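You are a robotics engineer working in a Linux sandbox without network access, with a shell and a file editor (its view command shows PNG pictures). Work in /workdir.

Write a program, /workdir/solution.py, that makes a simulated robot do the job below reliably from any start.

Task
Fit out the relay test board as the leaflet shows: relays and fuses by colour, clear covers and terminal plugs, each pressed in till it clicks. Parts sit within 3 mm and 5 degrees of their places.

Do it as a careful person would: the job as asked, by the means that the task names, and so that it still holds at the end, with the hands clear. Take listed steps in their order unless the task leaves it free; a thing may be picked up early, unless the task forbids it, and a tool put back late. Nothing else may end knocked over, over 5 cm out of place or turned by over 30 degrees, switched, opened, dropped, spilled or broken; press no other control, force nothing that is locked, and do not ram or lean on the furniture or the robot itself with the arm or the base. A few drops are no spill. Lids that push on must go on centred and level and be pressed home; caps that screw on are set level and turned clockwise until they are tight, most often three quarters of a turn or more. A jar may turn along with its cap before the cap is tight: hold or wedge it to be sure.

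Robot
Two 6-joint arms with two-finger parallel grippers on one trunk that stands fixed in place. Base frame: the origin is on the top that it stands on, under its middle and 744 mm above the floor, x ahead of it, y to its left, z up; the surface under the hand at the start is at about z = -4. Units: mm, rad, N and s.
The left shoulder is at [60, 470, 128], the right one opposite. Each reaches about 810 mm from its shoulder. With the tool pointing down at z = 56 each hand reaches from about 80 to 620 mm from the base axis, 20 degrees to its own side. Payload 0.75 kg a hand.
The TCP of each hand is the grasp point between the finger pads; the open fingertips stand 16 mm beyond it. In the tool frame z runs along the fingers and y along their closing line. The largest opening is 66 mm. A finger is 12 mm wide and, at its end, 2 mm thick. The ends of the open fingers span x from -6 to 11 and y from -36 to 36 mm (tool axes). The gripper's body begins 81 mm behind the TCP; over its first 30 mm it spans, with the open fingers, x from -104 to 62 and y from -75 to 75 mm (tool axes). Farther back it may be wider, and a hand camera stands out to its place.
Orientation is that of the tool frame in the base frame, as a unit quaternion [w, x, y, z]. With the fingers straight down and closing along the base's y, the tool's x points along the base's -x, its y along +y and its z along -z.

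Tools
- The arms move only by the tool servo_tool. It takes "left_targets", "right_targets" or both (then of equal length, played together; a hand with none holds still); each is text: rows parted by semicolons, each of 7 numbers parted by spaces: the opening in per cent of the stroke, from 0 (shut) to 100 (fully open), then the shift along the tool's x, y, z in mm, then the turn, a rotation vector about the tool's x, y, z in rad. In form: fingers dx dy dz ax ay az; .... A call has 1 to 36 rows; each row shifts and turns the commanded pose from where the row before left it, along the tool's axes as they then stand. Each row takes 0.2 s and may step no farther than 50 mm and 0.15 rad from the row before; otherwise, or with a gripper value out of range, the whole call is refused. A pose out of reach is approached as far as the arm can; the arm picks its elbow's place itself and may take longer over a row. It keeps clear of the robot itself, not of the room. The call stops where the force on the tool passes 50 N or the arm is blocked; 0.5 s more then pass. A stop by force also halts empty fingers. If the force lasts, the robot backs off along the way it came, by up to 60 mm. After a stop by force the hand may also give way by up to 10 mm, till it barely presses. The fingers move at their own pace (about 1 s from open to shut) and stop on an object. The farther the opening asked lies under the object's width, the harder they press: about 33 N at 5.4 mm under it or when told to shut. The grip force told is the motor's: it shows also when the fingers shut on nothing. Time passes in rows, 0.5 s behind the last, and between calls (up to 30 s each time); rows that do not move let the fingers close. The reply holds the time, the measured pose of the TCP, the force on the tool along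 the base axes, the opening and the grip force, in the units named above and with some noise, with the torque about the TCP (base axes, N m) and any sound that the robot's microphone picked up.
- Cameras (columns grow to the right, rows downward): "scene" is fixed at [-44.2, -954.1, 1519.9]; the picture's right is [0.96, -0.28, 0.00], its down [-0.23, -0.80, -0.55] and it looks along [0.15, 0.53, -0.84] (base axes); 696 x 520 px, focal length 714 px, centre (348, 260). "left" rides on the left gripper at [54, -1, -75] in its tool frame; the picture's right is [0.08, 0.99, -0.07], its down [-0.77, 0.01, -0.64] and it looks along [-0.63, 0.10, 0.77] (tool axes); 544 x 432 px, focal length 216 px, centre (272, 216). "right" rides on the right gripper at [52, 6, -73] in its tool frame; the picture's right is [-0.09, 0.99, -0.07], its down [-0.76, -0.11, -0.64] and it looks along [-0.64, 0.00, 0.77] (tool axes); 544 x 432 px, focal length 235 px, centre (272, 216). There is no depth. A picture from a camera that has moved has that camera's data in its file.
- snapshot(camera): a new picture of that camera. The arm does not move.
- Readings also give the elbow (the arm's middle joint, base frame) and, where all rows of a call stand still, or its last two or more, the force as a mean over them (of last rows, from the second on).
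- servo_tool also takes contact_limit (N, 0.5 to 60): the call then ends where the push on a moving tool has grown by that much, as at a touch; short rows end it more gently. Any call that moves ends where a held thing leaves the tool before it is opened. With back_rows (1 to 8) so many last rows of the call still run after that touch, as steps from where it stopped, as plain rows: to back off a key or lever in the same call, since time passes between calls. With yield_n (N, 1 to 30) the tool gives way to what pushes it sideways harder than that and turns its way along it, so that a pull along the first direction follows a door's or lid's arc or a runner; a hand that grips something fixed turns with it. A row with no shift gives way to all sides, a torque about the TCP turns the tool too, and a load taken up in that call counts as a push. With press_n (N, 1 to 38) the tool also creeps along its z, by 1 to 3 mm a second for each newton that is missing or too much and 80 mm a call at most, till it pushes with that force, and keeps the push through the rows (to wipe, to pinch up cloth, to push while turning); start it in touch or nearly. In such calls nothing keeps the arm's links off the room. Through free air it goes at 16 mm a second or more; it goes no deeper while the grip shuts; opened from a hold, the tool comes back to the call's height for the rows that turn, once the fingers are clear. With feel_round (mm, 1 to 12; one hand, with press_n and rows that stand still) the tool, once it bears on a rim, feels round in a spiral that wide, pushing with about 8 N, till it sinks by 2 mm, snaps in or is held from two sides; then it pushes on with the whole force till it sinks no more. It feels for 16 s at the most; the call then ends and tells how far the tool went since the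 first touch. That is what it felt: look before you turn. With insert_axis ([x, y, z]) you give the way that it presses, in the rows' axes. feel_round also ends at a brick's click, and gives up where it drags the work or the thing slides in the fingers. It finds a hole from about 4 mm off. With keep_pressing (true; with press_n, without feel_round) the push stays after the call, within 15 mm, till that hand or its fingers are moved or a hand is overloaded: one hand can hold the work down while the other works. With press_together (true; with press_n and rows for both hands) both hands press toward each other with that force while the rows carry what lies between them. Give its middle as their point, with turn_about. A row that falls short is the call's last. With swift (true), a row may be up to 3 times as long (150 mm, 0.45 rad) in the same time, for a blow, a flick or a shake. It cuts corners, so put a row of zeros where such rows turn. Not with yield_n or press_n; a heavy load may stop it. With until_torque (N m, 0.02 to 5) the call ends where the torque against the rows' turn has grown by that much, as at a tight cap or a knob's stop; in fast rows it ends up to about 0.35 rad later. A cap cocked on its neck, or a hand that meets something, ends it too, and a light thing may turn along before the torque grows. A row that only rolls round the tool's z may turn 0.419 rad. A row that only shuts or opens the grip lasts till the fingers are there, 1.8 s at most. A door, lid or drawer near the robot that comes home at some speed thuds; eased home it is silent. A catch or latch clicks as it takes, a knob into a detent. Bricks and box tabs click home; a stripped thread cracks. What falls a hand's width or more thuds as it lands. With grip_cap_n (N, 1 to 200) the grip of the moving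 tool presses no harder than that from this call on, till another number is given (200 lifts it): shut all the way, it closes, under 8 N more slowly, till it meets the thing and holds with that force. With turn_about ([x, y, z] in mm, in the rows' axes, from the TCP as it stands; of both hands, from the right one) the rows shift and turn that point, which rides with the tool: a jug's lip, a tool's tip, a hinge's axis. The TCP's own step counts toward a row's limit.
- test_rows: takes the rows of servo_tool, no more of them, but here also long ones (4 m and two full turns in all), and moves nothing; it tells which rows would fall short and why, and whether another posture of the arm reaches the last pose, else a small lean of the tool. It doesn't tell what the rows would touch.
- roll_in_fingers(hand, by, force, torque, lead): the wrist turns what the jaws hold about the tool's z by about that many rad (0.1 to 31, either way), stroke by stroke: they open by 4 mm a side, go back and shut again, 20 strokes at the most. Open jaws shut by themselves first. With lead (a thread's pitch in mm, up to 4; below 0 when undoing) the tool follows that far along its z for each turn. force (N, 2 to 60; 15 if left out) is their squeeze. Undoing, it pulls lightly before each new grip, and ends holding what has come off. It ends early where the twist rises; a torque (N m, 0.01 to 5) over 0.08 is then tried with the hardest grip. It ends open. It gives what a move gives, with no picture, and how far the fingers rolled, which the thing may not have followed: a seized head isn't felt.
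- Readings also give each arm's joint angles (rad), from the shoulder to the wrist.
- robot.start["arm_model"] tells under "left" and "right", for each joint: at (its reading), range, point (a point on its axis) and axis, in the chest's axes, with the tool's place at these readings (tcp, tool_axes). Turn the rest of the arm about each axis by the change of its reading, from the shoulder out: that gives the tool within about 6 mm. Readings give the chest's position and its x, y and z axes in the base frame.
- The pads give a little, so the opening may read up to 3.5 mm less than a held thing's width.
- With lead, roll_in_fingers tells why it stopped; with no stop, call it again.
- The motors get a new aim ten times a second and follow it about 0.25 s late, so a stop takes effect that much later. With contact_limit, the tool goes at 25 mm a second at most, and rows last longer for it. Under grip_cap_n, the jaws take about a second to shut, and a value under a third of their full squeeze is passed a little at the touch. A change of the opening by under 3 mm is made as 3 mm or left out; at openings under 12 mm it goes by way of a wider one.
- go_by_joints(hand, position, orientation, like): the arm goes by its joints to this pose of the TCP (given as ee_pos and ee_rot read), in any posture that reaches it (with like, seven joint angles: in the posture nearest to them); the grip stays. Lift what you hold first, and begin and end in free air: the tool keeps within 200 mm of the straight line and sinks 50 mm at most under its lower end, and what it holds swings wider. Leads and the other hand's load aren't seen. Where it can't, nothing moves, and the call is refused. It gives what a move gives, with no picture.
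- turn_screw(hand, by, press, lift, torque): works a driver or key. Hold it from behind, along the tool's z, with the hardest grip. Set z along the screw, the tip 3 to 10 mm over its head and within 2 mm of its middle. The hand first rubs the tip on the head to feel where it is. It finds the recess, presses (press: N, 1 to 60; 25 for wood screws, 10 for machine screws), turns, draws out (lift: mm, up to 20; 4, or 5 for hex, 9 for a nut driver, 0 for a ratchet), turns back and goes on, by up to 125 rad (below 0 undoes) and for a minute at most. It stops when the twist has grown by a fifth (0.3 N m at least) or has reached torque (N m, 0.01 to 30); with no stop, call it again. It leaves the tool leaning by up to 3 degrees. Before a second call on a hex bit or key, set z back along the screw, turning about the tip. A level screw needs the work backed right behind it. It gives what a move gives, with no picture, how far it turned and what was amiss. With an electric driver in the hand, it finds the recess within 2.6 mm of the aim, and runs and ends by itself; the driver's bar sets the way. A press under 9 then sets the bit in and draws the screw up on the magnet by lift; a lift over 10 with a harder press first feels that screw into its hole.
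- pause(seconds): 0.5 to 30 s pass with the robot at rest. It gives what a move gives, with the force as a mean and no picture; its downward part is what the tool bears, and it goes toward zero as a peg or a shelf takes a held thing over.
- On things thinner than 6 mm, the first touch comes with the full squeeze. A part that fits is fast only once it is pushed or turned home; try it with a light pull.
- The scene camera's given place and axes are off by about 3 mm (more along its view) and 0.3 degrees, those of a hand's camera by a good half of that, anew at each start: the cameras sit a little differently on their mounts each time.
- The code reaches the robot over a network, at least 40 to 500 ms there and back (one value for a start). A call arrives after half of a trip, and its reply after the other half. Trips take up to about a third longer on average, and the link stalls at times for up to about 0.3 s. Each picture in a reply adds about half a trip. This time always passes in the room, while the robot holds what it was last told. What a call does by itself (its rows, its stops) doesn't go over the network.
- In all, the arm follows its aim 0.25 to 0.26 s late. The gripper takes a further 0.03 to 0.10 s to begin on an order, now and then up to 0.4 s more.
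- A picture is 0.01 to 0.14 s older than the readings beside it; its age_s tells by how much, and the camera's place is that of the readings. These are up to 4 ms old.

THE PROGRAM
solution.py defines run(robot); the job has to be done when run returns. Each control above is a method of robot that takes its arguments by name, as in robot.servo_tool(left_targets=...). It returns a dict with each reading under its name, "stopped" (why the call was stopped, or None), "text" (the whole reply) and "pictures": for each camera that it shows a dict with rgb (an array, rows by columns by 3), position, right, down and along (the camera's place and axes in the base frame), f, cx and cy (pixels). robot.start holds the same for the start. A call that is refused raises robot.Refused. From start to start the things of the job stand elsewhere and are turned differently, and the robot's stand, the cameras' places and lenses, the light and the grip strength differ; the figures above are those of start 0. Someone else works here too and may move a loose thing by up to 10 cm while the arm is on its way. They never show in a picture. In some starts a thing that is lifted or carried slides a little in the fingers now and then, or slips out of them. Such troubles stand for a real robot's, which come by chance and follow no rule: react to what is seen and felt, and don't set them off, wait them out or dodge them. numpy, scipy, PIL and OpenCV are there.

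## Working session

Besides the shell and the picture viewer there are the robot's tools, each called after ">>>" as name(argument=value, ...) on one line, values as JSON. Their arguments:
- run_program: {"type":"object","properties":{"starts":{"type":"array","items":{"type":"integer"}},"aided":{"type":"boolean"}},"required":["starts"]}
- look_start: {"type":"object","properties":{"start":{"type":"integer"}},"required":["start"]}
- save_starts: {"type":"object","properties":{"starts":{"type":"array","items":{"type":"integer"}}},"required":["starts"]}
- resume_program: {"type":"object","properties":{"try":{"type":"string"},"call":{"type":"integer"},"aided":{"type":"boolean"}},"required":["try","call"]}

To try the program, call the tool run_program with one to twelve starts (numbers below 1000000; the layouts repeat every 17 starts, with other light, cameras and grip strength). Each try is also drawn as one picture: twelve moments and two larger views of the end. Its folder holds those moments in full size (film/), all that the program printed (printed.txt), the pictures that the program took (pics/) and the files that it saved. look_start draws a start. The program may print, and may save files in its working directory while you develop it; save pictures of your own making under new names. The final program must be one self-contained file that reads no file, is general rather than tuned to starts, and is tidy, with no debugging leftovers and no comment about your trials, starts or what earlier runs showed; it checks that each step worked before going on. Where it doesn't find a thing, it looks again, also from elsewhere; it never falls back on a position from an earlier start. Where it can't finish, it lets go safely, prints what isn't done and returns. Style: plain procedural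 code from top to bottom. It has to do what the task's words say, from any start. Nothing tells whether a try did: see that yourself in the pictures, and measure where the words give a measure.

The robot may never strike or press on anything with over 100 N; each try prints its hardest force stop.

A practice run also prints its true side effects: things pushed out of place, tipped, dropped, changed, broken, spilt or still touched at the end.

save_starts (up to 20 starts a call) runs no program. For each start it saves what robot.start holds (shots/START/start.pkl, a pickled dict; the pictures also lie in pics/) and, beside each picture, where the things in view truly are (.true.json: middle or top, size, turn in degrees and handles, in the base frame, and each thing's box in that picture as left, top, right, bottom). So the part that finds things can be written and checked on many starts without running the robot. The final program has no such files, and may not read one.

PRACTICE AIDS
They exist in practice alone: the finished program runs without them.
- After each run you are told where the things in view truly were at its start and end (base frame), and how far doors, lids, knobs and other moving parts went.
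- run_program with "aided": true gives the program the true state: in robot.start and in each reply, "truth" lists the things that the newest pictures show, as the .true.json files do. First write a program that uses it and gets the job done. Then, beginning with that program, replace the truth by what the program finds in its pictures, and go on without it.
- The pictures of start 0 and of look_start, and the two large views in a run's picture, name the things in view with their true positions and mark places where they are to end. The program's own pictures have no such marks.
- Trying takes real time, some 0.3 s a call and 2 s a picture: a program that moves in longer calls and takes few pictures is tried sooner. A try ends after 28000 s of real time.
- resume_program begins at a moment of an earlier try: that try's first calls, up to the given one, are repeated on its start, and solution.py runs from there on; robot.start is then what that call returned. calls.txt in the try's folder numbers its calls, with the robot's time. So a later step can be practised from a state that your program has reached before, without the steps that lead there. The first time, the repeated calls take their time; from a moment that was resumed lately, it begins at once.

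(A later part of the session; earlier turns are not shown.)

View /workdir/tmp/sc0.png

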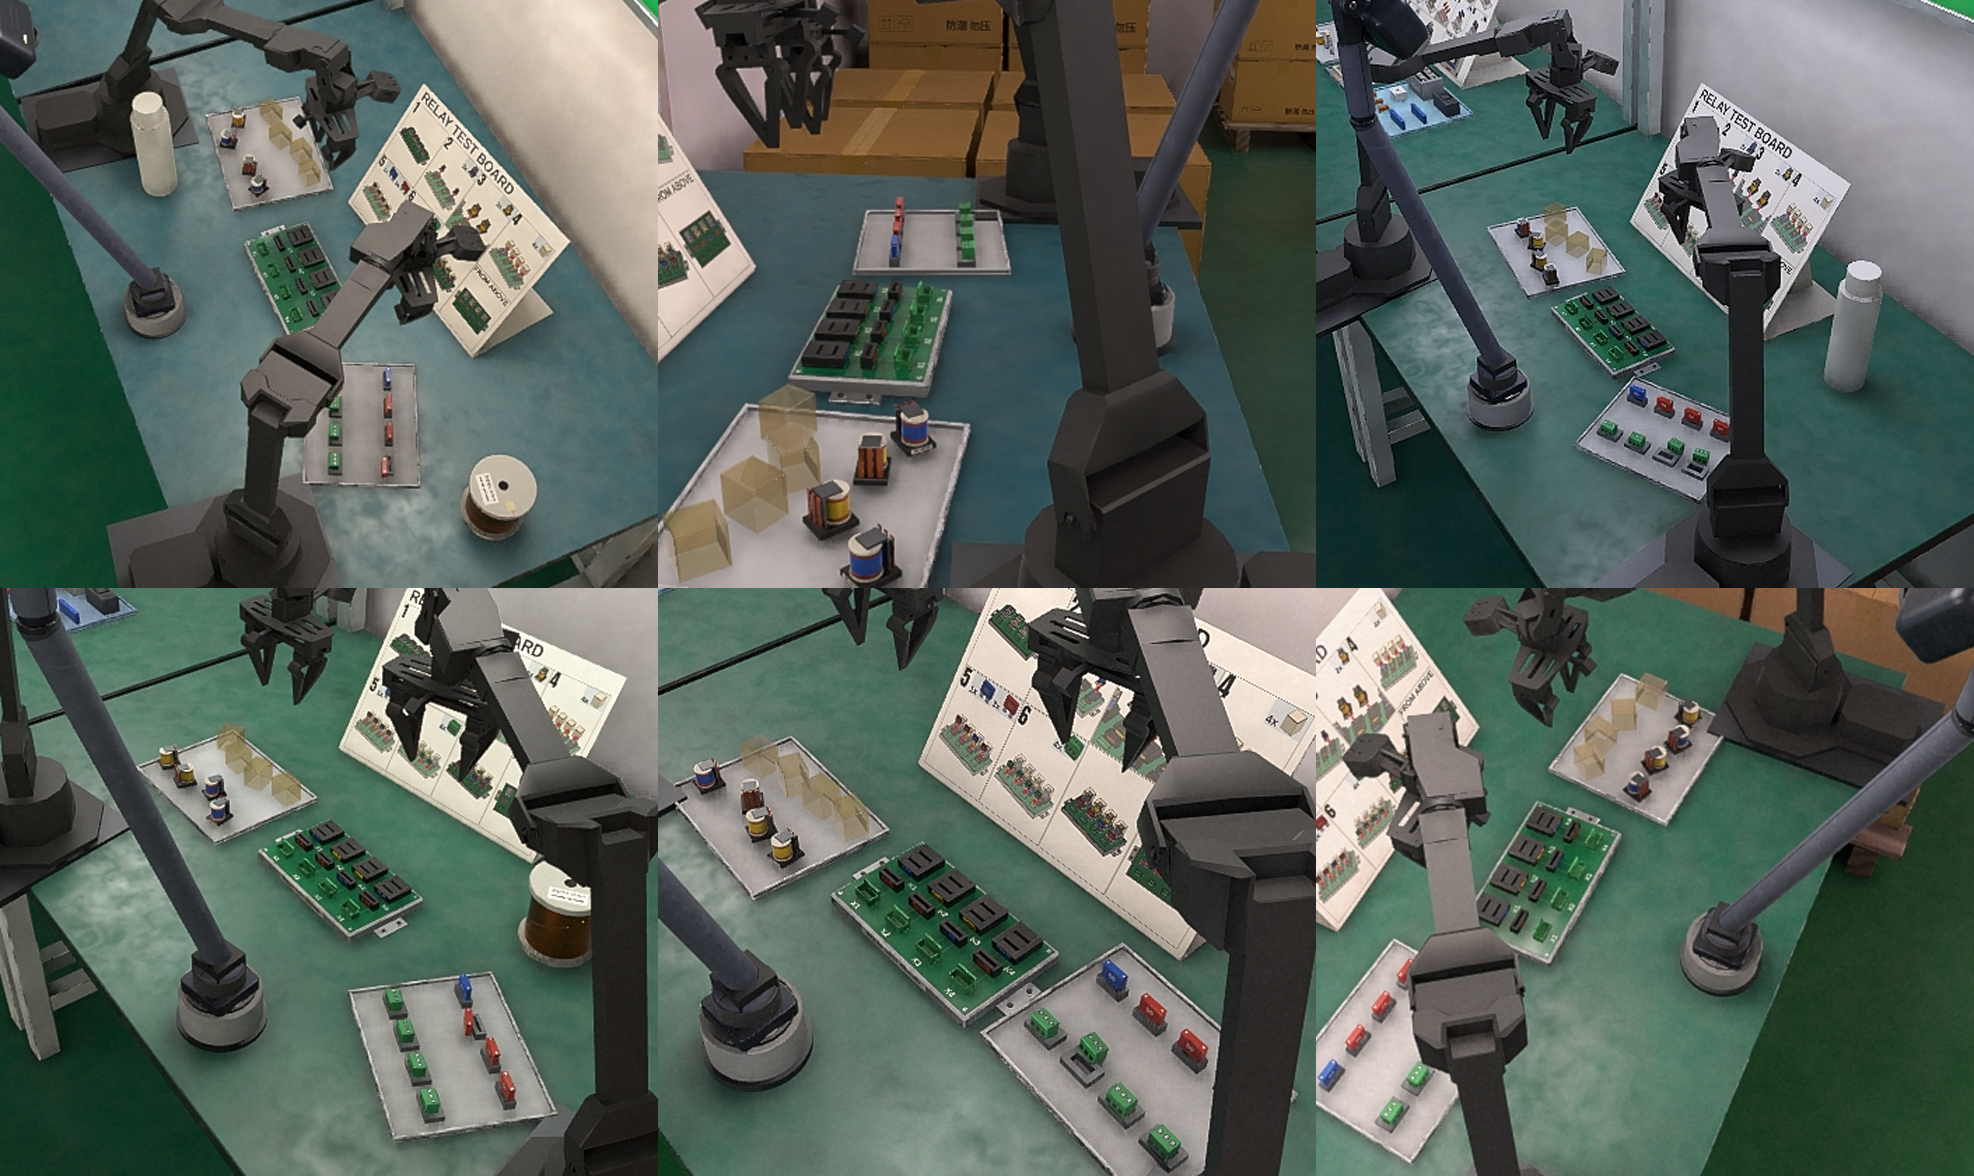

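View /workdir/tmp/sc1.png

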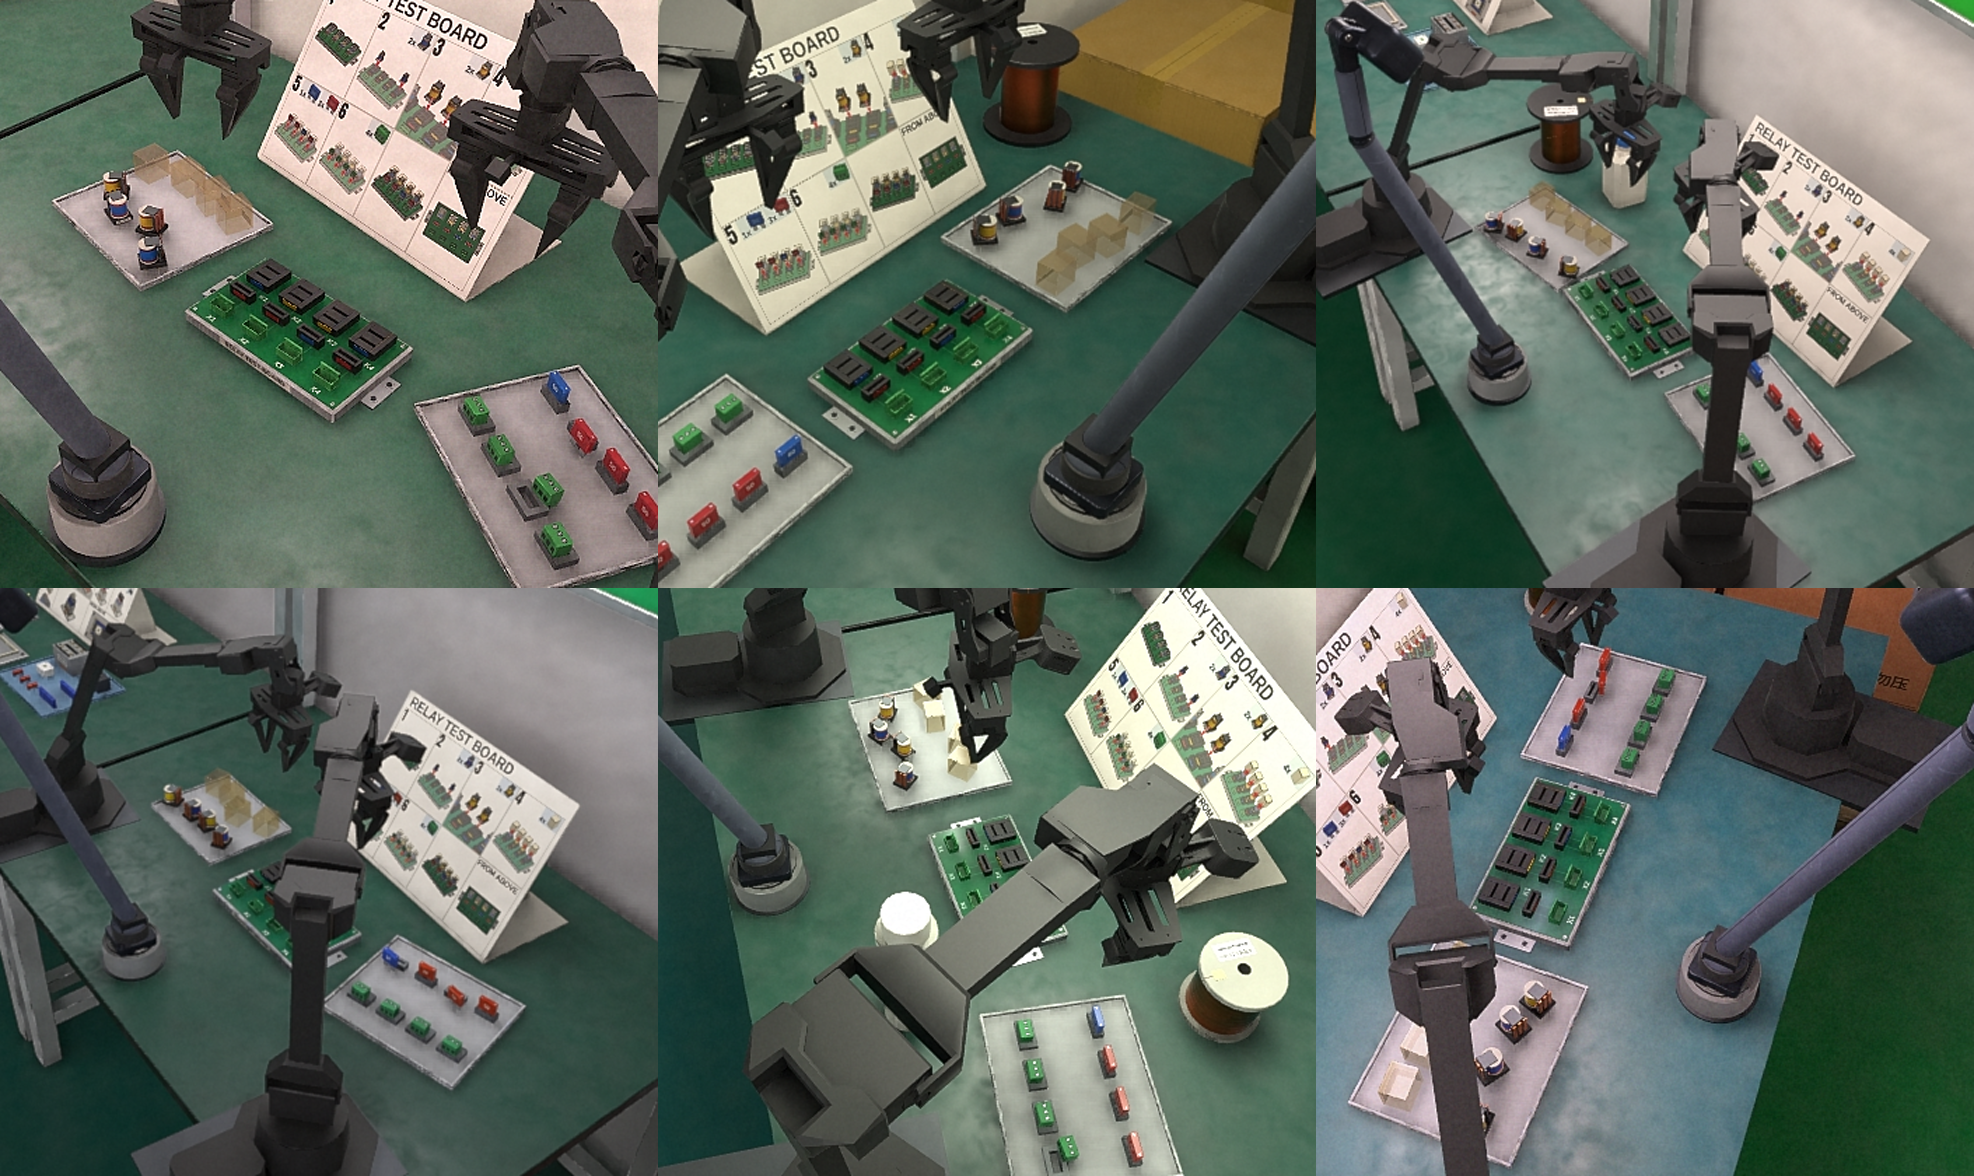

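View /workdir/tmp/sc2.png

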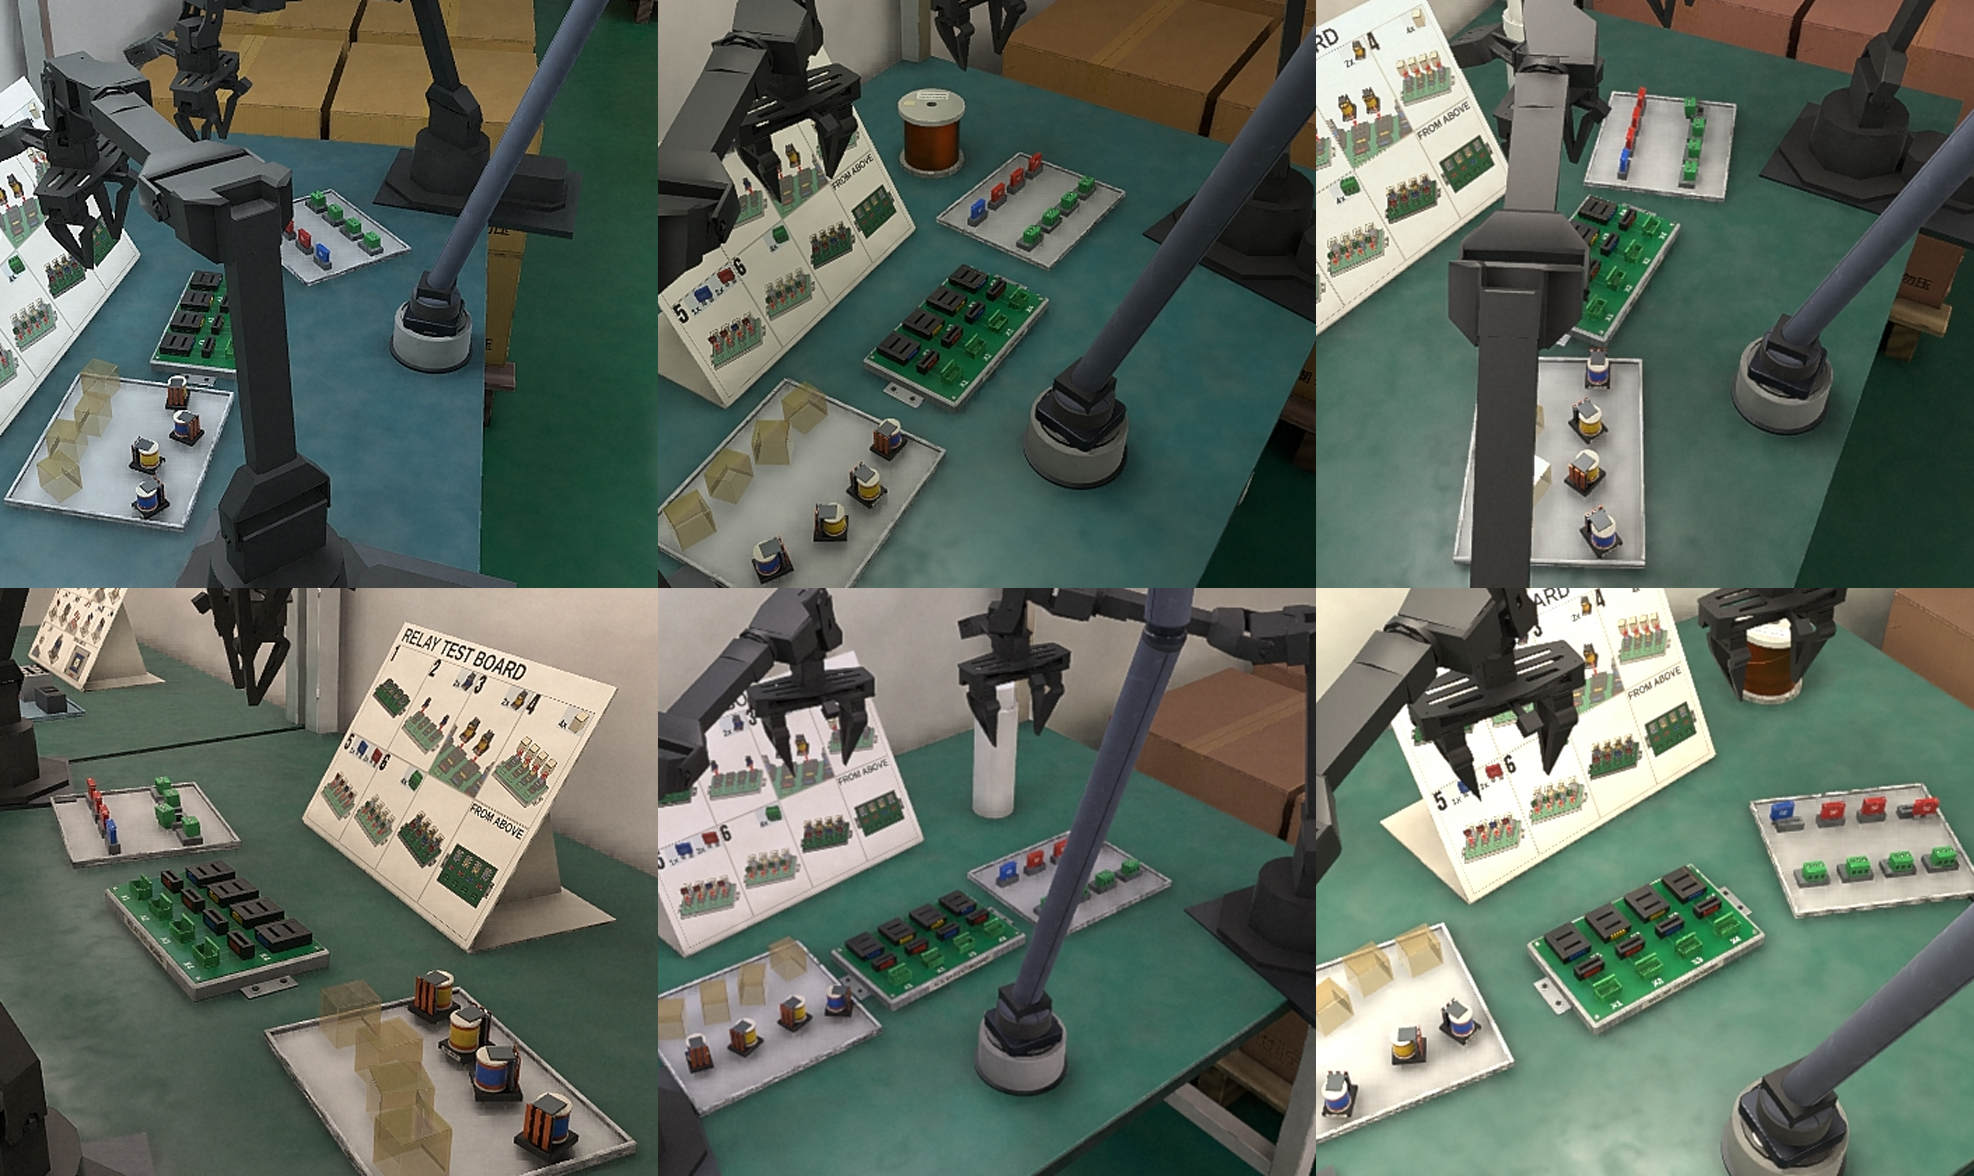

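```bash
cd /workdir && cat > tmp/tab.py <<'E'
import json,pickle,numpy as np
for i in range(20):
    th={}
    for c in ('scene','left','right'):
        for t in json.load(open(f'shots/{i}/pics/000_{c}.true.json'))['things']:
            th[(t['name'],tuple(t.get('centre',t.get('top'))))]=t
    d=pickle.load(open(f'shots/{i}/start.pkl','rb'))
    p=d['pictures']
    print('==',i,d['left_ee_pos'],d['right_ee_pos'],'scene',p['scene']['position'],p['scene']['f'],p['scene']['rgb'].shape,'f',p['left']['f'],p['right']['f'],p['left']['rgb'].shape, d['chest position'])
    for t in th.values():
        print('   ',{k:v for k,v in t.items() if k!='box'}.values())
E
python3 tmp/tab.py | sed 's/dict_values//' | head -230
```

```text
== 0 [341.2, 88.4, 237.7] [355.2, -218.0, 217.3] scene [ -44.2 -954.1 1519.9] 714.3 (520, 696, 3) f 216.5 234.6 (432, 544, 3) [0.1, -0.1, 128.0]
    (['blue relay', [222.0, 337.0, 19.0], [26.0, 32.0, 37.0], -119.0, 0, [0.0, 37.0]])
    (['yellow relay', [256.0, 386.0, 19.0], [26.0, 32.0, 37.0], -21.0, 0, [0.0, 37.0]])
    (['yellow relay', [245.0, 262.0, 19.0], [26.0, 32.0, 37.0], 159.0, 0, [0.0, 37.0]])
    (['blue relay', [248.0, 209.0, 19.0], [26.0, 32.0, 37.0], -64.0, 0, [0.0, 37.0]])
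    (['relay cover', [323.0, 383.0, 18.0], [31.0, 36.0, 37.0], -159.0, 0, [0.0, 37.0]])
    (['relay cover', [324.0, 318.0, 18.0], [31.0, 36.0, 37.0], 21.0, 0, [0.0, 37.0]])
    (['relay cover', [351.0, 267.0, 18.0], [31.0, 36.0, 37.0], 15.0, 0, [0.0, 37.0]])
    (['relay cover', [351.0, 213.0, 18.0], [31.0, 36.0, 37.0], -172.0, 0, [0.0, 37.0]])
    (['red fuse', [331.0, -296.0, 16.0], [27.0, 8.0, 30.0], -108.0, 0, [1.0, 31.0]])
    (['red fuse', [316.0, -344.0, 16.0], [27.0, 8.0, 30.0], -108.0, 0, [1.0, 31.0]])
    (['blue fuse', [347.0, -248.0, 16.0], [27.0, 8.0, 30.0], -108.0, 0, [1.0, 31.0]])
    (['red fuse', [287.0, -399.0, 15.0], [27.0, 8.0, 30.0], 70.0, 1, [0.0, 30.0]])
    (['terminal plug', [246.0, -269.0, 12.0], [22.0, 16.0, 23.0], -108.0, 3, [0.0, 25.0]])
    (['terminal plug', [230.0, -317.0, 12.0], [22.0, 16.0, 23.0], -108.0, 3, [0.0, 25.0]])
    (['terminal plug', [215.0, -365.0, 12.0], [22.0, 16.0, 23.0], -108.0, 3, [0.0, 25.0]])
    (['fuse tray', [281.0, -306.0, 4.0], [221.0, 187.0, 15.0], -108.0, 0, [-4.0, 11.0]])
== 1 [325.6, 133.9, 257.2] [340.8, -90.2, 212.0] scene [144.  919.4 442.5] 670.0 (520, 696, 3) f 211.6 243.1 (432, 544, 3) [-0.1, -0.2, 127.9]
    (['blue relay', [222.0, 404.0, 15.0], [27.0, 33.0, 39.0], 131.0, 0, [-4.0, 35.0]])
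    (['yellow relay', [259.0, 349.0, 15.0], [27.0, 33.0, 39.0], -52.0, 0, [-4.0, 35.0]])
    (['yellow relay', [236.0, 282.0, 15.0], [27.0, 33.0, 39.0], 0.0, 0, [-4.0, 35.0]])
    (['blue relay', [208.0, 235.0, 15.0], [27.0, 33.0, 39.0], -148.0, 0, [-4.0, 35.0]])
    (['relay cover', [348.0, 389.0, 15.0], [32.0, 38.0, 38.0], 122.0, 0, [-4.0, 34.0]])
    (['relay cover', [320.0, 332.0, 15.0], [32.0, 38.0, 38.0], -126.0, 0, [-4.0, 34.0]])
    (['relay cover', [300.0, 283.0, 15.0], [32.0, 38.0, 38.0], 30.0, 0, [-4.0, 34.0]])
    (['relay cover', [318.0, 218.0, 15.0], [32.0, 38.0, 38.0], -31.0, 0, [-4.0, 34.0]])
    (['red fuse', [269.0, -247.0, 13.0], [28.0, 9.0, 31.0], -87.0, 0, [-3.0, 29.0]])
    (['red fuse', [272.0, -300.0, 13.0], [28.0, 9.0, 31.0], -87.0, 0, [-3.0, 29.0]])
    (['blue fuse', [266.0, -195.0, 13.0], [28.0, 9.0, 31.0], -87.0, 0, [-3.0, 29.0]])
    (['red fuse', [275.0, -353.0, 13.0], [28.0, 9.0, 31.0], -87.0, 0, [-3.0, 29.0]])
    (['terminal plug', [172.0, -200.0, 9.0], [24.0, 17.0, 25.0], -87.0, 3, [-3.0, 22.0]])
    (['terminal plug', [175.0, -253.0, 9.0], [24.0, 17.0, 25.0], -87.0, 3, [-3.0, 22.0]])
    (['terminal plug', [178.0, -306.0, 9.0], [24.0, 17.0, 25.0], -87.0, 3, [-3.0, 22.0]])
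    (['terminal plug', [181.0, -358.0, 9.0], [24.0, 17.0, 25.0], -87.0, 3, [-3.0, 22.0]])
== 2 [293.9, 195.9, 306.1] [340.8, -92.5, 216.0] scene [ -652.8 -1007.7  1133.6] 714.3 (520, 696, 3) f 219.4 252.9 (432, 544, 3) [0.0, -0.1, 128.0]
    (['blue relay', [329.0, 369.0, 19.0], [26.0, 31.0, 37.0], 166.0, 0, [1.0, 37.0]])
    (['yellow relay', [320.0, 314.0, 19.0], [26.0, 31.0, 37.0], 35.0, 0, [1.0, 37.0]])
    (['yellow relay', [284.0, 256.0, 19.0], [26.0, 31.0, 37.0], 10.0, 0, [1.0, 37.0]])
    (['blue relay', [272.0, 209.0, 19.0], [26.0, 31.0, 37.0], 156.0, 0, [1.0, 37.0]])
    (['relay cover', [410.0, 368.0, 19.0], [30.0, 36.0, 36.0], 100.0, 0, [1.0, 37.0]])
    (['relay cover', [369.0, 312.0, 19.0], [30.0, 36.0, 36.0], -81.0, 0, [1.0, 37.0]])
    (['relay cover', [375.0, 253.0, 19.0], [30.0, 36.0, 36.0], 98.0, 0, [1.0, 37.0]])
    (['relay cover', [366.0, 185.0, 19.0], [30.0, 36.0, 36.0], -60.0, 0, [1.0, 37.0]])
    (['red fuse', [189.0, -188.0, 16.0], [27.0, 8.0, 30.0], -73.0, 0, [1.0, 31.0]])
    (['red fuse', [203.0, -236.0, 16.0], [27.0, 8.0, 30.0], -73.0, 0, [1.0, 31.0]])
    (['blue fuse', [174.0, -140.0, 16.0], [27.0, 8.0, 30.0], -73.0, 0, [1.0, 31.0]])
    (['red fuse', [218.0, -283.0, 16.0], [27.0, 8.0, 30.0], -73.0, 0, [1.0, 31.0]])
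    (['terminal plug', [89.0, -167.0, 13.0], [22.0, 16.0, 23.0], -73.0, 3, [1.0, 25.0]])
    (['terminal plug', [104.0, -214.0, 13.0], [22.0, 16.0, 23.0], -73.0, 3, [1.0, 25.0]])
    (['terminal plug', [140.0, -263.0, 12.0], [22.0, 16.0, 23.0], -82.0, 6, [0.0, 25.0]])
    (['terminal plug', [154.0, -302.0, 12.0], [22.0, 16.0, 23.0], -66.0, 4, [0.0, 24.0]])
== 3 [348.4, 230.0, 214.1] [279.8, -71.6, 268.6] scene [-531.6 -608.2  918.9] 714.3 (520, 696, 3) f 206.9 211.8 (432, 544, 3) [0.1, -0.1, 127.9]
    (['blue relay', [261.0, 277.0, 16.0], [26.0, 31.0, 36.0], -89.0, 0, [-2.0, 34.0]])
    (['yellow relay', [303.0, 437.0, 16.0], [26.0, 31.0, 36.0], -113.0, 0, [-2.0, 34.0]])
    (['yellow relay', [287.0, 382.0, 16.0], [26.0, 31.0, 36.0], 64.0, 0, [-2.0, 34.0]])
    (['blue relay', [297.0, 326.0, 16.0], [26.0, 31.0, 36.0], -111.0, 0, [-2.0, 34.0]])
    (['relay cover', [411.0, 407.0, 16.0], [30.0, 36.0, 36.0], 19.0, 0, [-2.0, 34.0]])
    (['relay cover', [381.0, 359.0, 16.0], [30.0, 36.0, 36.0], -14.0, 0, [-2.0, 34.0]])
    (['relay cover', [371.0, 305.0, 16.0], [30.0, 36.0, 36.0], 102.0, 0, [-2.0, 34.0]])
    (['relay cover', [372.0, 246.0, 16.0], [30.0, 36.0, 36.0], -12.0, 0, [-2.0, 34.0]])
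    (['red fuse', [180.0, -229.0, 12.0], [27.0, 8.0, 30.0], 38.0, 1, [-3.0, 27.0]])
    (['red fuse', [163.0, -275.0, 13.0], [27.0, 8.0, 30.0], -126.0, 0, [-2.0, 28.0]])
    (['blue fuse', [222.0, -195.0, 13.0], [27.0, 8.0, 30.0], -126.0, 0, [-2.0, 28.0]])
    (['red fuse', [134.0, -315.0, 13.0], [27.0, 8.0, 30.0], -126.0, 0, [-2.0, 28.0]])
    (['terminal plug', [151.0, -142.0, 10.0], [22.0, 16.0, 23.0], -126.0, 3, [-2.0, 22.0]])
    (['terminal plug', [121.0, -183.0, 10.0], [22.0, 16.0, 23.0], -126.0, 3, [-2.0, 22.0]])
    (['terminal plug', [92.0, -223.0, 10.0], [22.0, 16.0, 23.0], -126.0, 3, [-2.0, 22.0]])
    (['terminal plug', [62.0, -263.0, 10.0], [22.0, 16.0, 23.0], -126.0, 3, [-2.0, 22.0]])
== 4 [319.4, 150.1, 255.9] [329.1, -128.2, 262.4] scene [-262.8 -504.3  778.7] 669.3 (520, 696, 3) f 210.0 255.1 (432, 544, 3) [0.0, 0.0, 127.7]
    (['blue relay', [216.0, 287.0, 14.0], [28.0, 34.0, 40.0], 146.0, 0, [-6.0, 34.0]])
    (['yellow relay', [186.0, 184.0, 14.0], [28.0, 34.0, 40.0], -91.0, 0, [-6.0, 34.0]])
    (['yellow relay', [192.0, 238.0, 14.0], [28.0, 34.0, 40.0], -110.0, 0, [-6.0, 34.0]])
    (['blue relay', [201.0, 359.0, 14.0], [28.0, 34.0, 40.0], -102.0, 0, [-6.0, 34.0]])
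    (['relay cover', [275.0, 346.0, 14.0], [33.0, 39.0, 39.0], 2.0, 0, [-6.0, 33.0]])
    (['relay cover', [281.0, 285.0, 14.0], [33.0, 39.0, 39.0], 159.0, 0, [-6.0, 33.0]])
    (['relay cover', [279.0, 226.0, 14.0], [33.0, 39.0, 39.0], 178.0, 0, [-6.0, 33.0]])
    (['relay cover', [278.0, 171.0, 14.0], [33.0, 39.0, 39.0], 162.0, 0, [-6.0, 33.0]])
    (['red fuse', [295.0, -265.0, 11.0], [29.0, 9.0, 32.0], -99.0, 0, [-5.0, 27.0]])
    (['red fuse', [286.0, -319.0, 11.0], [29.0, 9.0, 32.0], -99.0, 0, [-5.0, 27.0]])
    (['blue fuse', [303.0, -212.0, 11.0], [29.0, 9.0, 32.0], -99.0, 0, [-5.0, 27.0]])
    (['red fuse', [278.0, -372.0, 11.0], [29.0, 9.0, 32.0], -99.0, 0, [-5.0, 27.0]])
    (['terminal plug', [209.0, -197.0, 8.0], [24.0, 17.0, 25.0], -99.0, 3, [-5.0, 21.0]])
    (['terminal plug', [220.0, -250.0, 8.0], [24.0, 17.0, 25.0], -105.0, 5, [-6.0, 21.0]])
    (['terminal plug', [192.0, -304.0, 8.0], [24.0, 17.0, 25.0], -99.0, 3, [-5.0, 21.0]])
    (['terminal plug', [183.0, -357.0, 8.0], [24.0, 17.0, 25.0], -99.0, 3, [-5.0, 21.0]])
== 5 [333.8, 111.4, 211.9] [319.8, -147.5, 211.4] scene [-112.3  636.8 1209.4] 714.3 (520, 696, 3) f 224.1 233.3 (432, 544, 3) [-0.0, -0.1, 127.9]
    (['blue relay', [217.0, -205.0, 14.0], [28.0, 34.0, 40.0], 72.0, 0, [-6.0, 34.0]])
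    (['yellow relay', [213.0, -263.0, 14.0], [28.0, 34.0, 40.0], -38.0, 0, [-6.0, 34.0]])
    (['yellow relay', [204.0, -372.0, 14.0], [28.0, 34.0, 40.0], -108.0, 0, [-6.0, 34.0]])
    (['blue relay', [197.0, -316.0, 14.0], [28.0, 34.0, 40.0], -31.0, 0, [-6.0, 34.0]])
    (['relay cover', [304.0, -218.0, 14.0], [33.0, 39.0, 39.0], -127.0, 0, [-6.0, 34.0]])
    (['relay cover', [309.0, -271.0, 14.0], [33.0, 39.0, 39.0], 75.0, 0, [-6.0, 34.0]])
    (['relay cover', [295.0, -324.0, 14.0], [33.0, 39.0, 39.0], 120.0, 0, [-6.0, 34.0]])
    (['relay cover', [275.0, -387.0, 14.0], [33.0, 39.0, 39.0], 86.0, 0, [-6.0, 34.0]])
    (['red fuse', [376.0, 318.0, 12.0], [29.0, 9.0, 32.0], -95.0, 0, [-4.0, 28.0]])
    (['red fuse', [372.0, 264.0, 12.0], [29.0, 9.0, 32.0], -95.0, 0, [-4.0, 28.0]])
    (['blue fuse', [381.0, 373.0, 12.0], [29.0, 9.0, 32.0], -95.0, 0, [-4.0, 28.0]])
    (['red fuse', [367.0, 209.0, 12.0], [29.0, 9.0, 32.0], -95.0, 0, [-4.0, 28.0]])
    (['terminal plug', [284.0, 381.0, 8.0], [24.0, 17.0, 25.0], -95.0, 3, [-5.0, 21.0]])
    (['terminal plug', [280.0, 326.0, 8.0], [24.0, 17.0, 25.0], -95.0, 3, [-5.0, 21.0]])
    (['terminal plug', [275.0, 272.0, 8.0], [24.0, 17.0, 25.0], -95.0, 3, [-5.0, 21.0]])
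    (['terminal plug', [270.0, 218.0, 8.0], [24.0, 17.0, 25.0], -95.0, 3, [-5.0, 21.0]])
== 6 [321.7, 143.3, 233.7] [363.5, -204.1, 212.6] scene [-318.5 -434.2  726. ] 649.6 (520, 696, 3) f 212.6 216.1 (432, 544, 3) [-0.1, -0.1, 128.1]
    (['blue relay', [347.0, 322.0, 15.0], [28.0, 34.0, 40.0], -24.0, 0, [-5.0, 34.0]])
    (['yellow relay', [381.0, 358.0, 15.0], [28.0, 34.0, 40.0], -141.0, 0, [-5.0, 34.0]])
    (['yellow relay', [350.0, 265.0, 15.0], [28.0, 34.0, 40.0], -168.0, 0, [-5.0, 34.0]])
    (['blue relay', [302.0, 219.0, 15.0], [28.0, 34.0, 40.0], -130.0, 0, [-5.0, 34.0]])
    (['relay cover', [453.0, 359.0, 14.0], [33.0, 39.0, 39.0], 79.0, 0, [-5.0, 34.0]])
    (['relay cover', [458.0, 295.0, 14.0], [33.0, 39.0, 39.0], 165.0, 0, [-5.0, 34.0]])
    (['relay cover', [444.0, 238.0, 14.0], [33.0, 39.0, 39.0], 64.0, 0, [-5.0, 34.0]])
    (['relay cover', [430.0, 190.0, 14.0], [33.0, 39.0, 39.0], -117.0, 0, [-5.0, 34.0]])
    (['red fuse', [345.0, -328.0, 11.0], [29.0, 9.0, 32.0], 54.0, 7, [-6.0, 27.0]])
    (['red fuse', [328.0, -369.0, 12.0], [29.0, 9.0, 32.0], -126.0, 0, [-4.0, 28.0]])
    (['blue fuse', [392.0, -282.0, 12.0], [29.0, 9.0, 32.0], -126.0, 0, [-4.0, 28.0]])
    (['red fuse', [296.0, -413.0, 12.0], [29.0, 9.0, 32.0], -126.0, 0, [-4.0, 28.0]])
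    (['terminal plug', [314.0, -225.0, 8.0], [24.0, 17.0, 25.0], -126.0, 3, [-5.0, 21.0]])
    (['terminal plug', [282.0, -269.0, 8.0], [24.0, 17.0, 25.0], -126.0, 3, [-5.0, 21.0]])
    (['terminal plug', [266.0, -327.0, 8.0], [24.0, 17.0, 25.0], -118.0, 5, [-5.0, 21.0]])
    (['terminal plug', [218.0, -356.0, 8.0], [24.0, 17.0, 25.0], -126.0, 3, [-5.0, 21.0]])
== 7 [333.7, 113.3, 256.4] [309.6, -169.0, 261.6] scene [-251.4  484.1  731.6] 643.7 (520, 696, 3) f 243.9 240.3 (432, 544, 3) [-0.0, 0.0, 128.0]
    (['blue relay', [334.0, -428.0, 18.0], [28.0, 33.0, 39.0], 16.0, 0, [-2.0, 37.0]])
    (['yellow relay', [321.0, -376.0, 18.0], [28.0, 33.0, 39.0], 27.0, 0, [-2.0, 37.0]])
    (['yellow relay', [344.0, -252.0, 18.0], [28.0, 33.0, 39.0], -42.0, 0, [-2.0, 37.0]])
    (['blue relay', [346.0, -309.0, 18.0], [28.0, 33.0, 39.0], -26.0, 0, [-2.0, 37.0]])
    (['relay cover', [218.0, -419.0, 18.0], [32.0, 38.0, 38.0], 4.0, 0, [-2.0, 37.0]])
    (['relay cover', [220.0, -351.0, 18.0], [32.0, 38.0, 38.0], -100.0, 0, [-2.0, 37.0]])
    (['relay cover', [237.0, -307.0, 18.0], [32.0, 38.0, 38.0], 82.0, 0, [-2.0, 37.0]])
    (['relay cover', [224.0, -248.0, 18.0], [32.0, 38.0, 38.0], 180.0, 0, [-2.0, 37.0]])
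    (['red fuse', [248.0, 212.0, 15.0], [29.0, 9.0, 32.0], 92.0, 0, [-1.0, 31.0]])
    (['red fuse', [246.0, 265.0, 15.0], [29.0, 9.0, 32.0], 92.0, 0, [-1.0, 31.0]])
    (['blue fuse', [250.0, 159.0, 15.0], [29.0, 9.0, 32.0], 92.0, 0, [-1.0, 31.0]])
    (['red fuse', [245.0, 318.0, 15.0], [29.0, 9.0, 32.0], 92.0, 0, [-1.0, 31.0]])
    (['terminal plug', [345.0, 162.0, 11.0], [24.0, 17.0, 25.0], 92.0, 3, [-1.0, 24.0]])
    (['terminal plug', [343.0, 215.0, 11.0], [24.0, 17.0, 25.0], 92.0, 3, [-1.0, 24.0]])
    (['terminal plug', [341.0, 268.0, 11.0], [24.0, 17.0, 25.0], 92.0, 3, [-1.0, 24.0]])
    (['terminal plug', [339.0, 321.0, 11.0], [24.0, 17.0, 25.0], 92.0, 3, [-1.0, 24.0]])
== 8 [337.7, 101.1, 236.8] [307.1, -173.8, 280.3] scene [ -538.5 -1003.8  1311.9] 714.3 (520, 696, 3) f 219.5 230.4 (432, 544, 3) [0.1, -0.1, 128.1]
    (['blue relay', [231.0, 224.0, 16.0], [30.0, 36.0, 42.0], -146.0, 0, [-5.0, 37.0]])
    (['yellow relay', [226.0, 292.0, 16.0], [30.0, 36.0, 42.0], 111.0, 0, [-5.0, 37.0]])
    (['yellow relay', [248.0, 144.0, 16.0], [30.0, 36.0, 42.0], 39.0, 0, [-5.0, 37.0]])
    (['blue relay', [202.0, 337.0, 16.0], [30.0, 36.0, 42.0], -137.0, 0, [-5.0, 37.0]])
    (['relay cover', [328.0, 350.0, 16.0], [34.0, 41.0, 41.0], 103.0, 0, [-5.0, 36.0]])
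    (['relay cover', [326.0, 289.0, 16.0], [34.0, 41.0, 41.0], -155.0, 0, [-5.0, 36.0]])
    (['relay cover', [333.0, 231.0, 16.0], [34.0, 41.0, 41.0], -160.0, 0, [-5.0, 36.0]])
    (['relay cover', [340.0, 173.0, 16.0], [34.0, 41.0, 41.0], 3.0, 0, [-5.0, 36.0]])
    (['red fuse', [343.0, -315.0, 13.0], [31.0, 10.0, 34.0], -100.0, 0, [-4.0, 30.0]])
    (['red fuse', [333.0, -372.0, 13.0], [31.0, 10.0, 34.0], -100.0, 0, [-4.0, 30.0]])
    (['blue fuse', [353.0, -259.0, 13.0], [31.0, 10.0, 34.0], -100.0, 0, [-4.0, 30.0]])
    (['red fuse', [323.0, -428.0, 13.0], [31.0, 10.0, 34.0], -100.0, 0, [-4.0, 30.0]])
    (['terminal plug', [253.0, -242.0, 9.0], [25.0, 18.0, 26.0], -100.0, 3, [-4.0, 23.0]])
    (['terminal plug', [243.0, -298.0, 9.0], [25.0, 18.0, 26.0], -100.0, 3, [-4.0, 23.0]])
    (['terminal plug', [233.0, -354.0, 9.0], [25.0, 18.0, 26.0], -100.0, 3, [-4.0, 23.0]])
    (['terminal plug', [223.0, -410.0, 9.0], [25.0, 18.0, 26.0], -100.0, 3, [-4.0, 23.0]])
== 9 [337.9, 100.1, 251.1] [292.2, -198.3, 305.2] scene [ -388.4 -1186.3  1206. ] 714.3 (520, 696, 3) f 219.6 243.9 (432, 544, 3) [0.0, 0.1, 127.9]
    (['blue relay', [271.0, 204.0, 24.0], [30.0, 37.0, 43.0], 126.0, 0, [2.0, 45.0]])
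    (['yellow relay', [246.0, 375.0, 24.0], [30.0, 37.0, 43.0], -143.0, 0, [2.0, 45.0]])
    (['yellow relay', [272.0, 263.0, 24.0], [30.0, 37.0, 43.0], 93.0, 0, [2.0, 45.0]])
    (['blue relay', [262.0, 310.0, 24.0], [30.0, 37.0, 43.0], 98.0, 0, [2.0, 45.0]])
    (['relay cover', [348.0, 373.0, 23.0], [35.0, 42.0, 42.0], -67.0, 0, [2.0, 45.0]])
    (['relay cover', [353.0, 319.0, 23.0], [35.0, 42.0, 42.0], 95.0, 0, [2.0, 45.0]])
    (['relay cover', [338.0, 264.0, 23.0], [35.0, 42.0, 42.0], -67.0, 0, [2.0, 45.0]])
    (['relay cover', [371.0, 205.0, 23.0], [35.0, 42.0, 42.0], 116.0, 0, [2.0, 45.0]])
    (['red fuse', [404.0, -290.0, 21.0], [31.0, 10.0, 35.0], -70.0, 0, [4.0, 39.0]])
    (['red fuse', [412.0, -358.0, 20.0], [31.0, 10.0, 35.0], 95.0, 0, [3.0, 38.0]])
    (['blue fuse', [370.0, -233.0, 20.0], [31.0, 10.0, 35.0], 100.0, 5, [2.0, 38.0]])
    (['red fuse', [444.0, -400.0, 21.0], [31.0, 10.0, 35.0], -70.0, 0, [4.0, 39.0]])
    (['terminal plug', [287.0, -270.0, 17.0], [26.0, 18.0, 27.0], -70.0, 3, [3.0, 31.0]])
    (['terminal plug', [307.0, -325.0, 17.0], [26.0, 18.0, 27.0], -70.0, 3, [3.0, 31.0]])
    (['terminal plug', [327.0, -380.0, 17.0], [26.0, 18.0, 27.0], -70.0, 3, [3.0, 31.0]])
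    (['terminal plug', [347.0, -435.0, 17.0], [26.0, 18.0, 27.0], -70.0, 3, [3.0, 31.0]])
== 10 [287.3, 15.5, 218.1] [354.3, -279.6, 219.3] scene [ 111.9 -630.2  868.1] 529.4 (520, 696, 3) f 232.3 225.6 (432, 544, 3) [0.1, -0.1, 128.1]
    (['blue relay', [195.0, 247.0, 21.0], [26.0, 32.0, 37.0], 35.0, 0, [3.0, 40.0]])
    (['yellow relay', [226.0, 207.0, 21.0], [26.0, 32.0, 37.0], 32.0, 0, [3.0, 40.0]])
    (['yellow relay', [215.0, 296.0, 21.0], [26.0, 32.0, 37.0], -28.0, 0, [3.0, 40.0]])
    (['blue relay', [218.0, 144.0, 21.0], [26.0, 32.0, 37.0], 137.0, 0, [3.0, 40.0]])
    (['relay cover', [287.0, 320.0, 21.0], [31.0, 36.0, 37.0], 114.0, 0, [3.0, 39.0]])
    (['relay cover', [288.0, 265.0, 21.0], [31.0, 36.0, 37.0], 179.0, 0, [3.0, 39.0]])
    (['relay cover', [319.0, 204.0, 21.0], [31.0, 36.0, 37.0], -31.0, 0, [3.0, 39.0]])
    (['relay cover', [311.0, 152.0, 21.0], [31.0, 36.0, 37.0], -133.0, 0, [3.0, 39.0]])
    (['red fuse', [377.0, -349.0, 18.0], [27.0, 8.0, 30.0], -93.0, 0, [3.0, 33.0]])
    (['red fuse', [374.0, -399.0, 18.0], [27.0, 8.0, 30.0], -93.0, 0, [3.0, 33.0]])
    (['blue fuse', [379.0, -298.0, 18.0], [27.0, 8.0, 30.0], -93.0, 0, [3.0, 33.0]])
    (['red fuse', [372.0, -450.0, 18.0], [27.0, 8.0, 30.0], -93.0, 0, [3.0, 33.0]])
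    (['terminal plug', [289.0, -293.0, 15.0], [23.0, 16.0, 23.0], -93.0, 3, [3.0, 27.0]])
    (['terminal plug', [287.0, -344.0, 15.0], [23.0, 16.0, 23.0], -93.0, 3, [3.0, 27.0]])
    (['terminal plug', [284.0, -395.0, 15.0], [23.0, 16.0, 23.0], -93.0, 3, [3.0, 27.0]])
    (['terminal plug', [299.0, -436.0, 15.0], [23.0, 16.0, 23.0], -88.0, 7, [2.0, 28.0]])
== 11 [350.9, 33.6, 218.2] [336.2, -247.1, 219.6] scene [-128.7  608.8 1163.1] 714.3 (520, 696, 3) f 228.7 239.3 (432, 544, 3) [0.0, 0.0, 128.0]
    (['blue relay', [198.0, 241.0, 22.0], [30.0, 37.0, 43.0], -26.0, 0, [1.0, 43.0]])
    (['yellow relay', [176.0, 308.0, 22.0], [30.0, 37.0, 43.0], -173.0, 0, [1.0, 43.0]])
    (['yellow relay', [192.0, 136.0, 22.0], [30.0, 37.0, 43.0], 77.0, 0, [1.0, 43.0]])
    (['blue relay', [201.0, 180.0, 22.0], [30.0, 37.0, 43.0], 71.0, 0, [1.0, 43.0]])
    (['relay cover', [279.0, 314.0, 22.0], [35.0, 42.0, 42.0], 11.0, 0, [1.0, 43.0]])
    (['relay cover', [285.0, 256.0, 22.0], [35.0, 42.0, 42.0], 5.0, 0, [1.0, 43.0]])
    (['relay cover', [292.0, 198.0, 22.0], [35.0, 42.0, 42.0], 14.0, 0, [1.0, 43.0]])
    (['relay cover', [298.0, 139.0, 22.0], [35.0, 42.0, 42.0], -100.0, 0, [1.0, 43.0]])
    (['red fuse', [374.0, -317.0, 19.0], [31.0, 10.0, 35.0], -83.0, 0, [2.0, 36.0]])
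    (['red fuse', [368.0, -387.0, 18.0], [31.0, 10.0, 35.0], 112.0, 1, [1.0, 35.0]])
    (['blue fuse', [367.0, -259.0, 19.0], [31.0, 10.0, 35.0], -83.0, 0, [2.0, 36.0]])
    (['red fuse', [388.0, -433.0, 19.0], [31.0, 10.0, 35.0], -83.0, 0, [2.0, 36.0]])
    (['terminal plug', [264.0, -272.0, 15.0], [26.0, 18.0, 27.0], -83.0, 3, [1.0, 29.0]])
    (['terminal plug', [271.0, -330.0, 15.0], [26.0, 18.0, 27.0], -83.0, 3, [1.0, 29.0]])
    (['terminal plug', [278.0, -387.0, 15.0], [26.0, 18.0, 27.0], -83.0, 3, [1.0, 29.0]])
    (['terminal plug', [285.0, -445.0, 15.0], [26.0, 18.0, 27.0], -83.0, 3, [1.0, 29.0]])
== 12 [359.7, 211.4, 216.5] [340.8, -90.5, 215.2] scene [-140.2 1078.   806.3] 714.3 (520, 696, 3) f 220.7 228.3 (432, 544, 3) [0.0, 0.0, 128.1]
    (['blue relay', [232.0, 386.0, 19.0], [26.0, 32.0, 37.0], 149.0, 0, [0.0, 37.0]])
    (['yellow relay', [262.0, 329.0, 19.0], [26.0, 32.0, 37.0], -96.0, 0, [0.0, 37.0]])
    (['yellow relay', [272.0, 216.0, 19.0], [26.0, 32.0, 37.0], 14.0, 0, [0.0, 37.0]])
    (['blue relay', [238.0, 270.0, 19.0], [26.0, 32.0, 37.0], 79.0, 0, [0.0, 37.0]])
    (['relay cover', [340.0, 387.0, 19.0], [31.0, 36.0, 37.0], 65.0, 0, [0.0, 37.0]])
    (['relay cover', [360.0, 333.0, 19.0], [31.0, 36.0, 37.0], 97.0, 0, [0.0, 37.0]])
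    (['relay cover', [353.0, 281.0, 19.0], [31.0, 36.0, 37.0], 4.0, 0, [0.0, 37.0]])
    (['relay cover', [374.0, 221.0, 19.0], [31.0, 36.0, 37.0], -96.0, 0, [0.0, 37.0]])
    (['red fuse', [231.0, -182.0, 16.0], [27.0, 8.0, 30.0], -41.0, 0, [1.0, 31.0]])
    (['red fuse', [269.0, -215.0, 16.0], [27.0, 8.0, 30.0], -41.0, 0, [1.0, 31.0]])
    (['blue fuse', [193.0, -149.0, 16.0], [27.0, 8.0, 30.0], -41.0, 0, [1.0, 31.0]])
    (['red fuse', [308.0, -249.0, 16.0], [27.0, 8.0, 30.0], -41.0, 0, [1.0, 31.0]])
    (['terminal plug', [134.0, -217.0, 13.0], [23.0, 16.0, 24.0], -41.0, 4, [0.0, 25.0]])
    (['terminal plug', [172.0, -250.0, 13.0], [23.0, 16.0, 24.0], -41.0, 3, [0.0, 25.0]])
    (['terminal plug', [210.0, -283.0, 13.0], [23.0, 16.0, 24.0], -41.0, 3, [0.0, 25.0]])
    (['terminal plug', [249.0, -317.0, 13.0], [23.0, 16.0, 24.0], -41.0, 4, [0.0, 25.0]])
== 13 [342.6, 80.3, 215.9] [414.7, -287.1, 217.1] scene [-314.   517.   723.6] 616.6 (520, 696, 3) f 224.6 260.4 (432, 544, 3) [0.2, -0.0, 128.1]
    (['blue relay', [105.0, 316.0, 19.0], [26.0, 32.0, 37.0], 163.0, 0, [1.0, 38.0]])
    (['yellow relay', [97.0, 252.0, 19.0], [26.0, 32.0, 37.0], -44.0, 0, [1.0, 38.0]])
    (['yellow relay', [106.0, 200.0, 19.0], [26.0, 32.0, 37.0], -83.0, 0, [1.0, 38.0]])
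    (['blue relay', [134.0, 145.0, 19.0], [26.0, 32.0, 37.0], 10.0, 0, [1.0, 38.0]])
    (['relay cover', [194.0, 346.0, 19.0], [30.0, 36.0, 36.0], -8.0, 0, [1.0, 37.0]])
    (['relay cover', [211.0, 290.0, 19.0], [30.0, 36.0, 36.0], 26.0, 0, [1.0, 37.0]])
    (['relay cover', [214.0, 233.0, 19.0], [30.0, 36.0, 36.0], 135.0, 0, [1.0, 37.0]])
    (['relay cover', [229.0, 180.0, 19.0], [30.0, 36.0, 36.0], -173.0, 0, [1.0, 37.0]])
```

>>> look_start(start=6)

```text
time_s: 0.0
left_ee_pos: [321.7, 143.3, 233.7]
left_ee_rot: [-0.005, 0.002, 1.0, 0.006]
left_wrist_force: [-0.7, 0.1, -0.7]
left_torque: [-0.02, 0.04, 0.02]
left_width: 66.0
left_grip_force: 0.0
left_joint angles: [0.895, 0.218, 0.0, 1.269, 0.0, 1.672, 0.89]
left_elbow: [136.9, 374.0, 408.0]
right_ee_pos: [363.5, -204.1, 212.6]
right_ee_rot: [-0.005, -0.002, 1.0, -0.004]
right_wrist_force: [-0.2, -0.7, 0.9]
right_torque: [-0.02, -0.04, 0.0]
right_width: 66.0
right_grip_force: 0.0
right_joint angles: [0.719, 0.159, 0.0, 1.419, 0.0, 1.578, 0.716]
right_elbow: [140.1, -399.8, 414.9]
chest position: [-0.1, -0.1, 128.1]
chest axes: [[1.0, 0.0002, 0.0], [-0.0002, 1.0, 0.0], [0.0, 0.0, 1.0]]
pictures: runs/002_start6/pics/000_scene.png, runs/002_start6/pics/000_right.png, runs/002_start6/pics/000_left.png
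```

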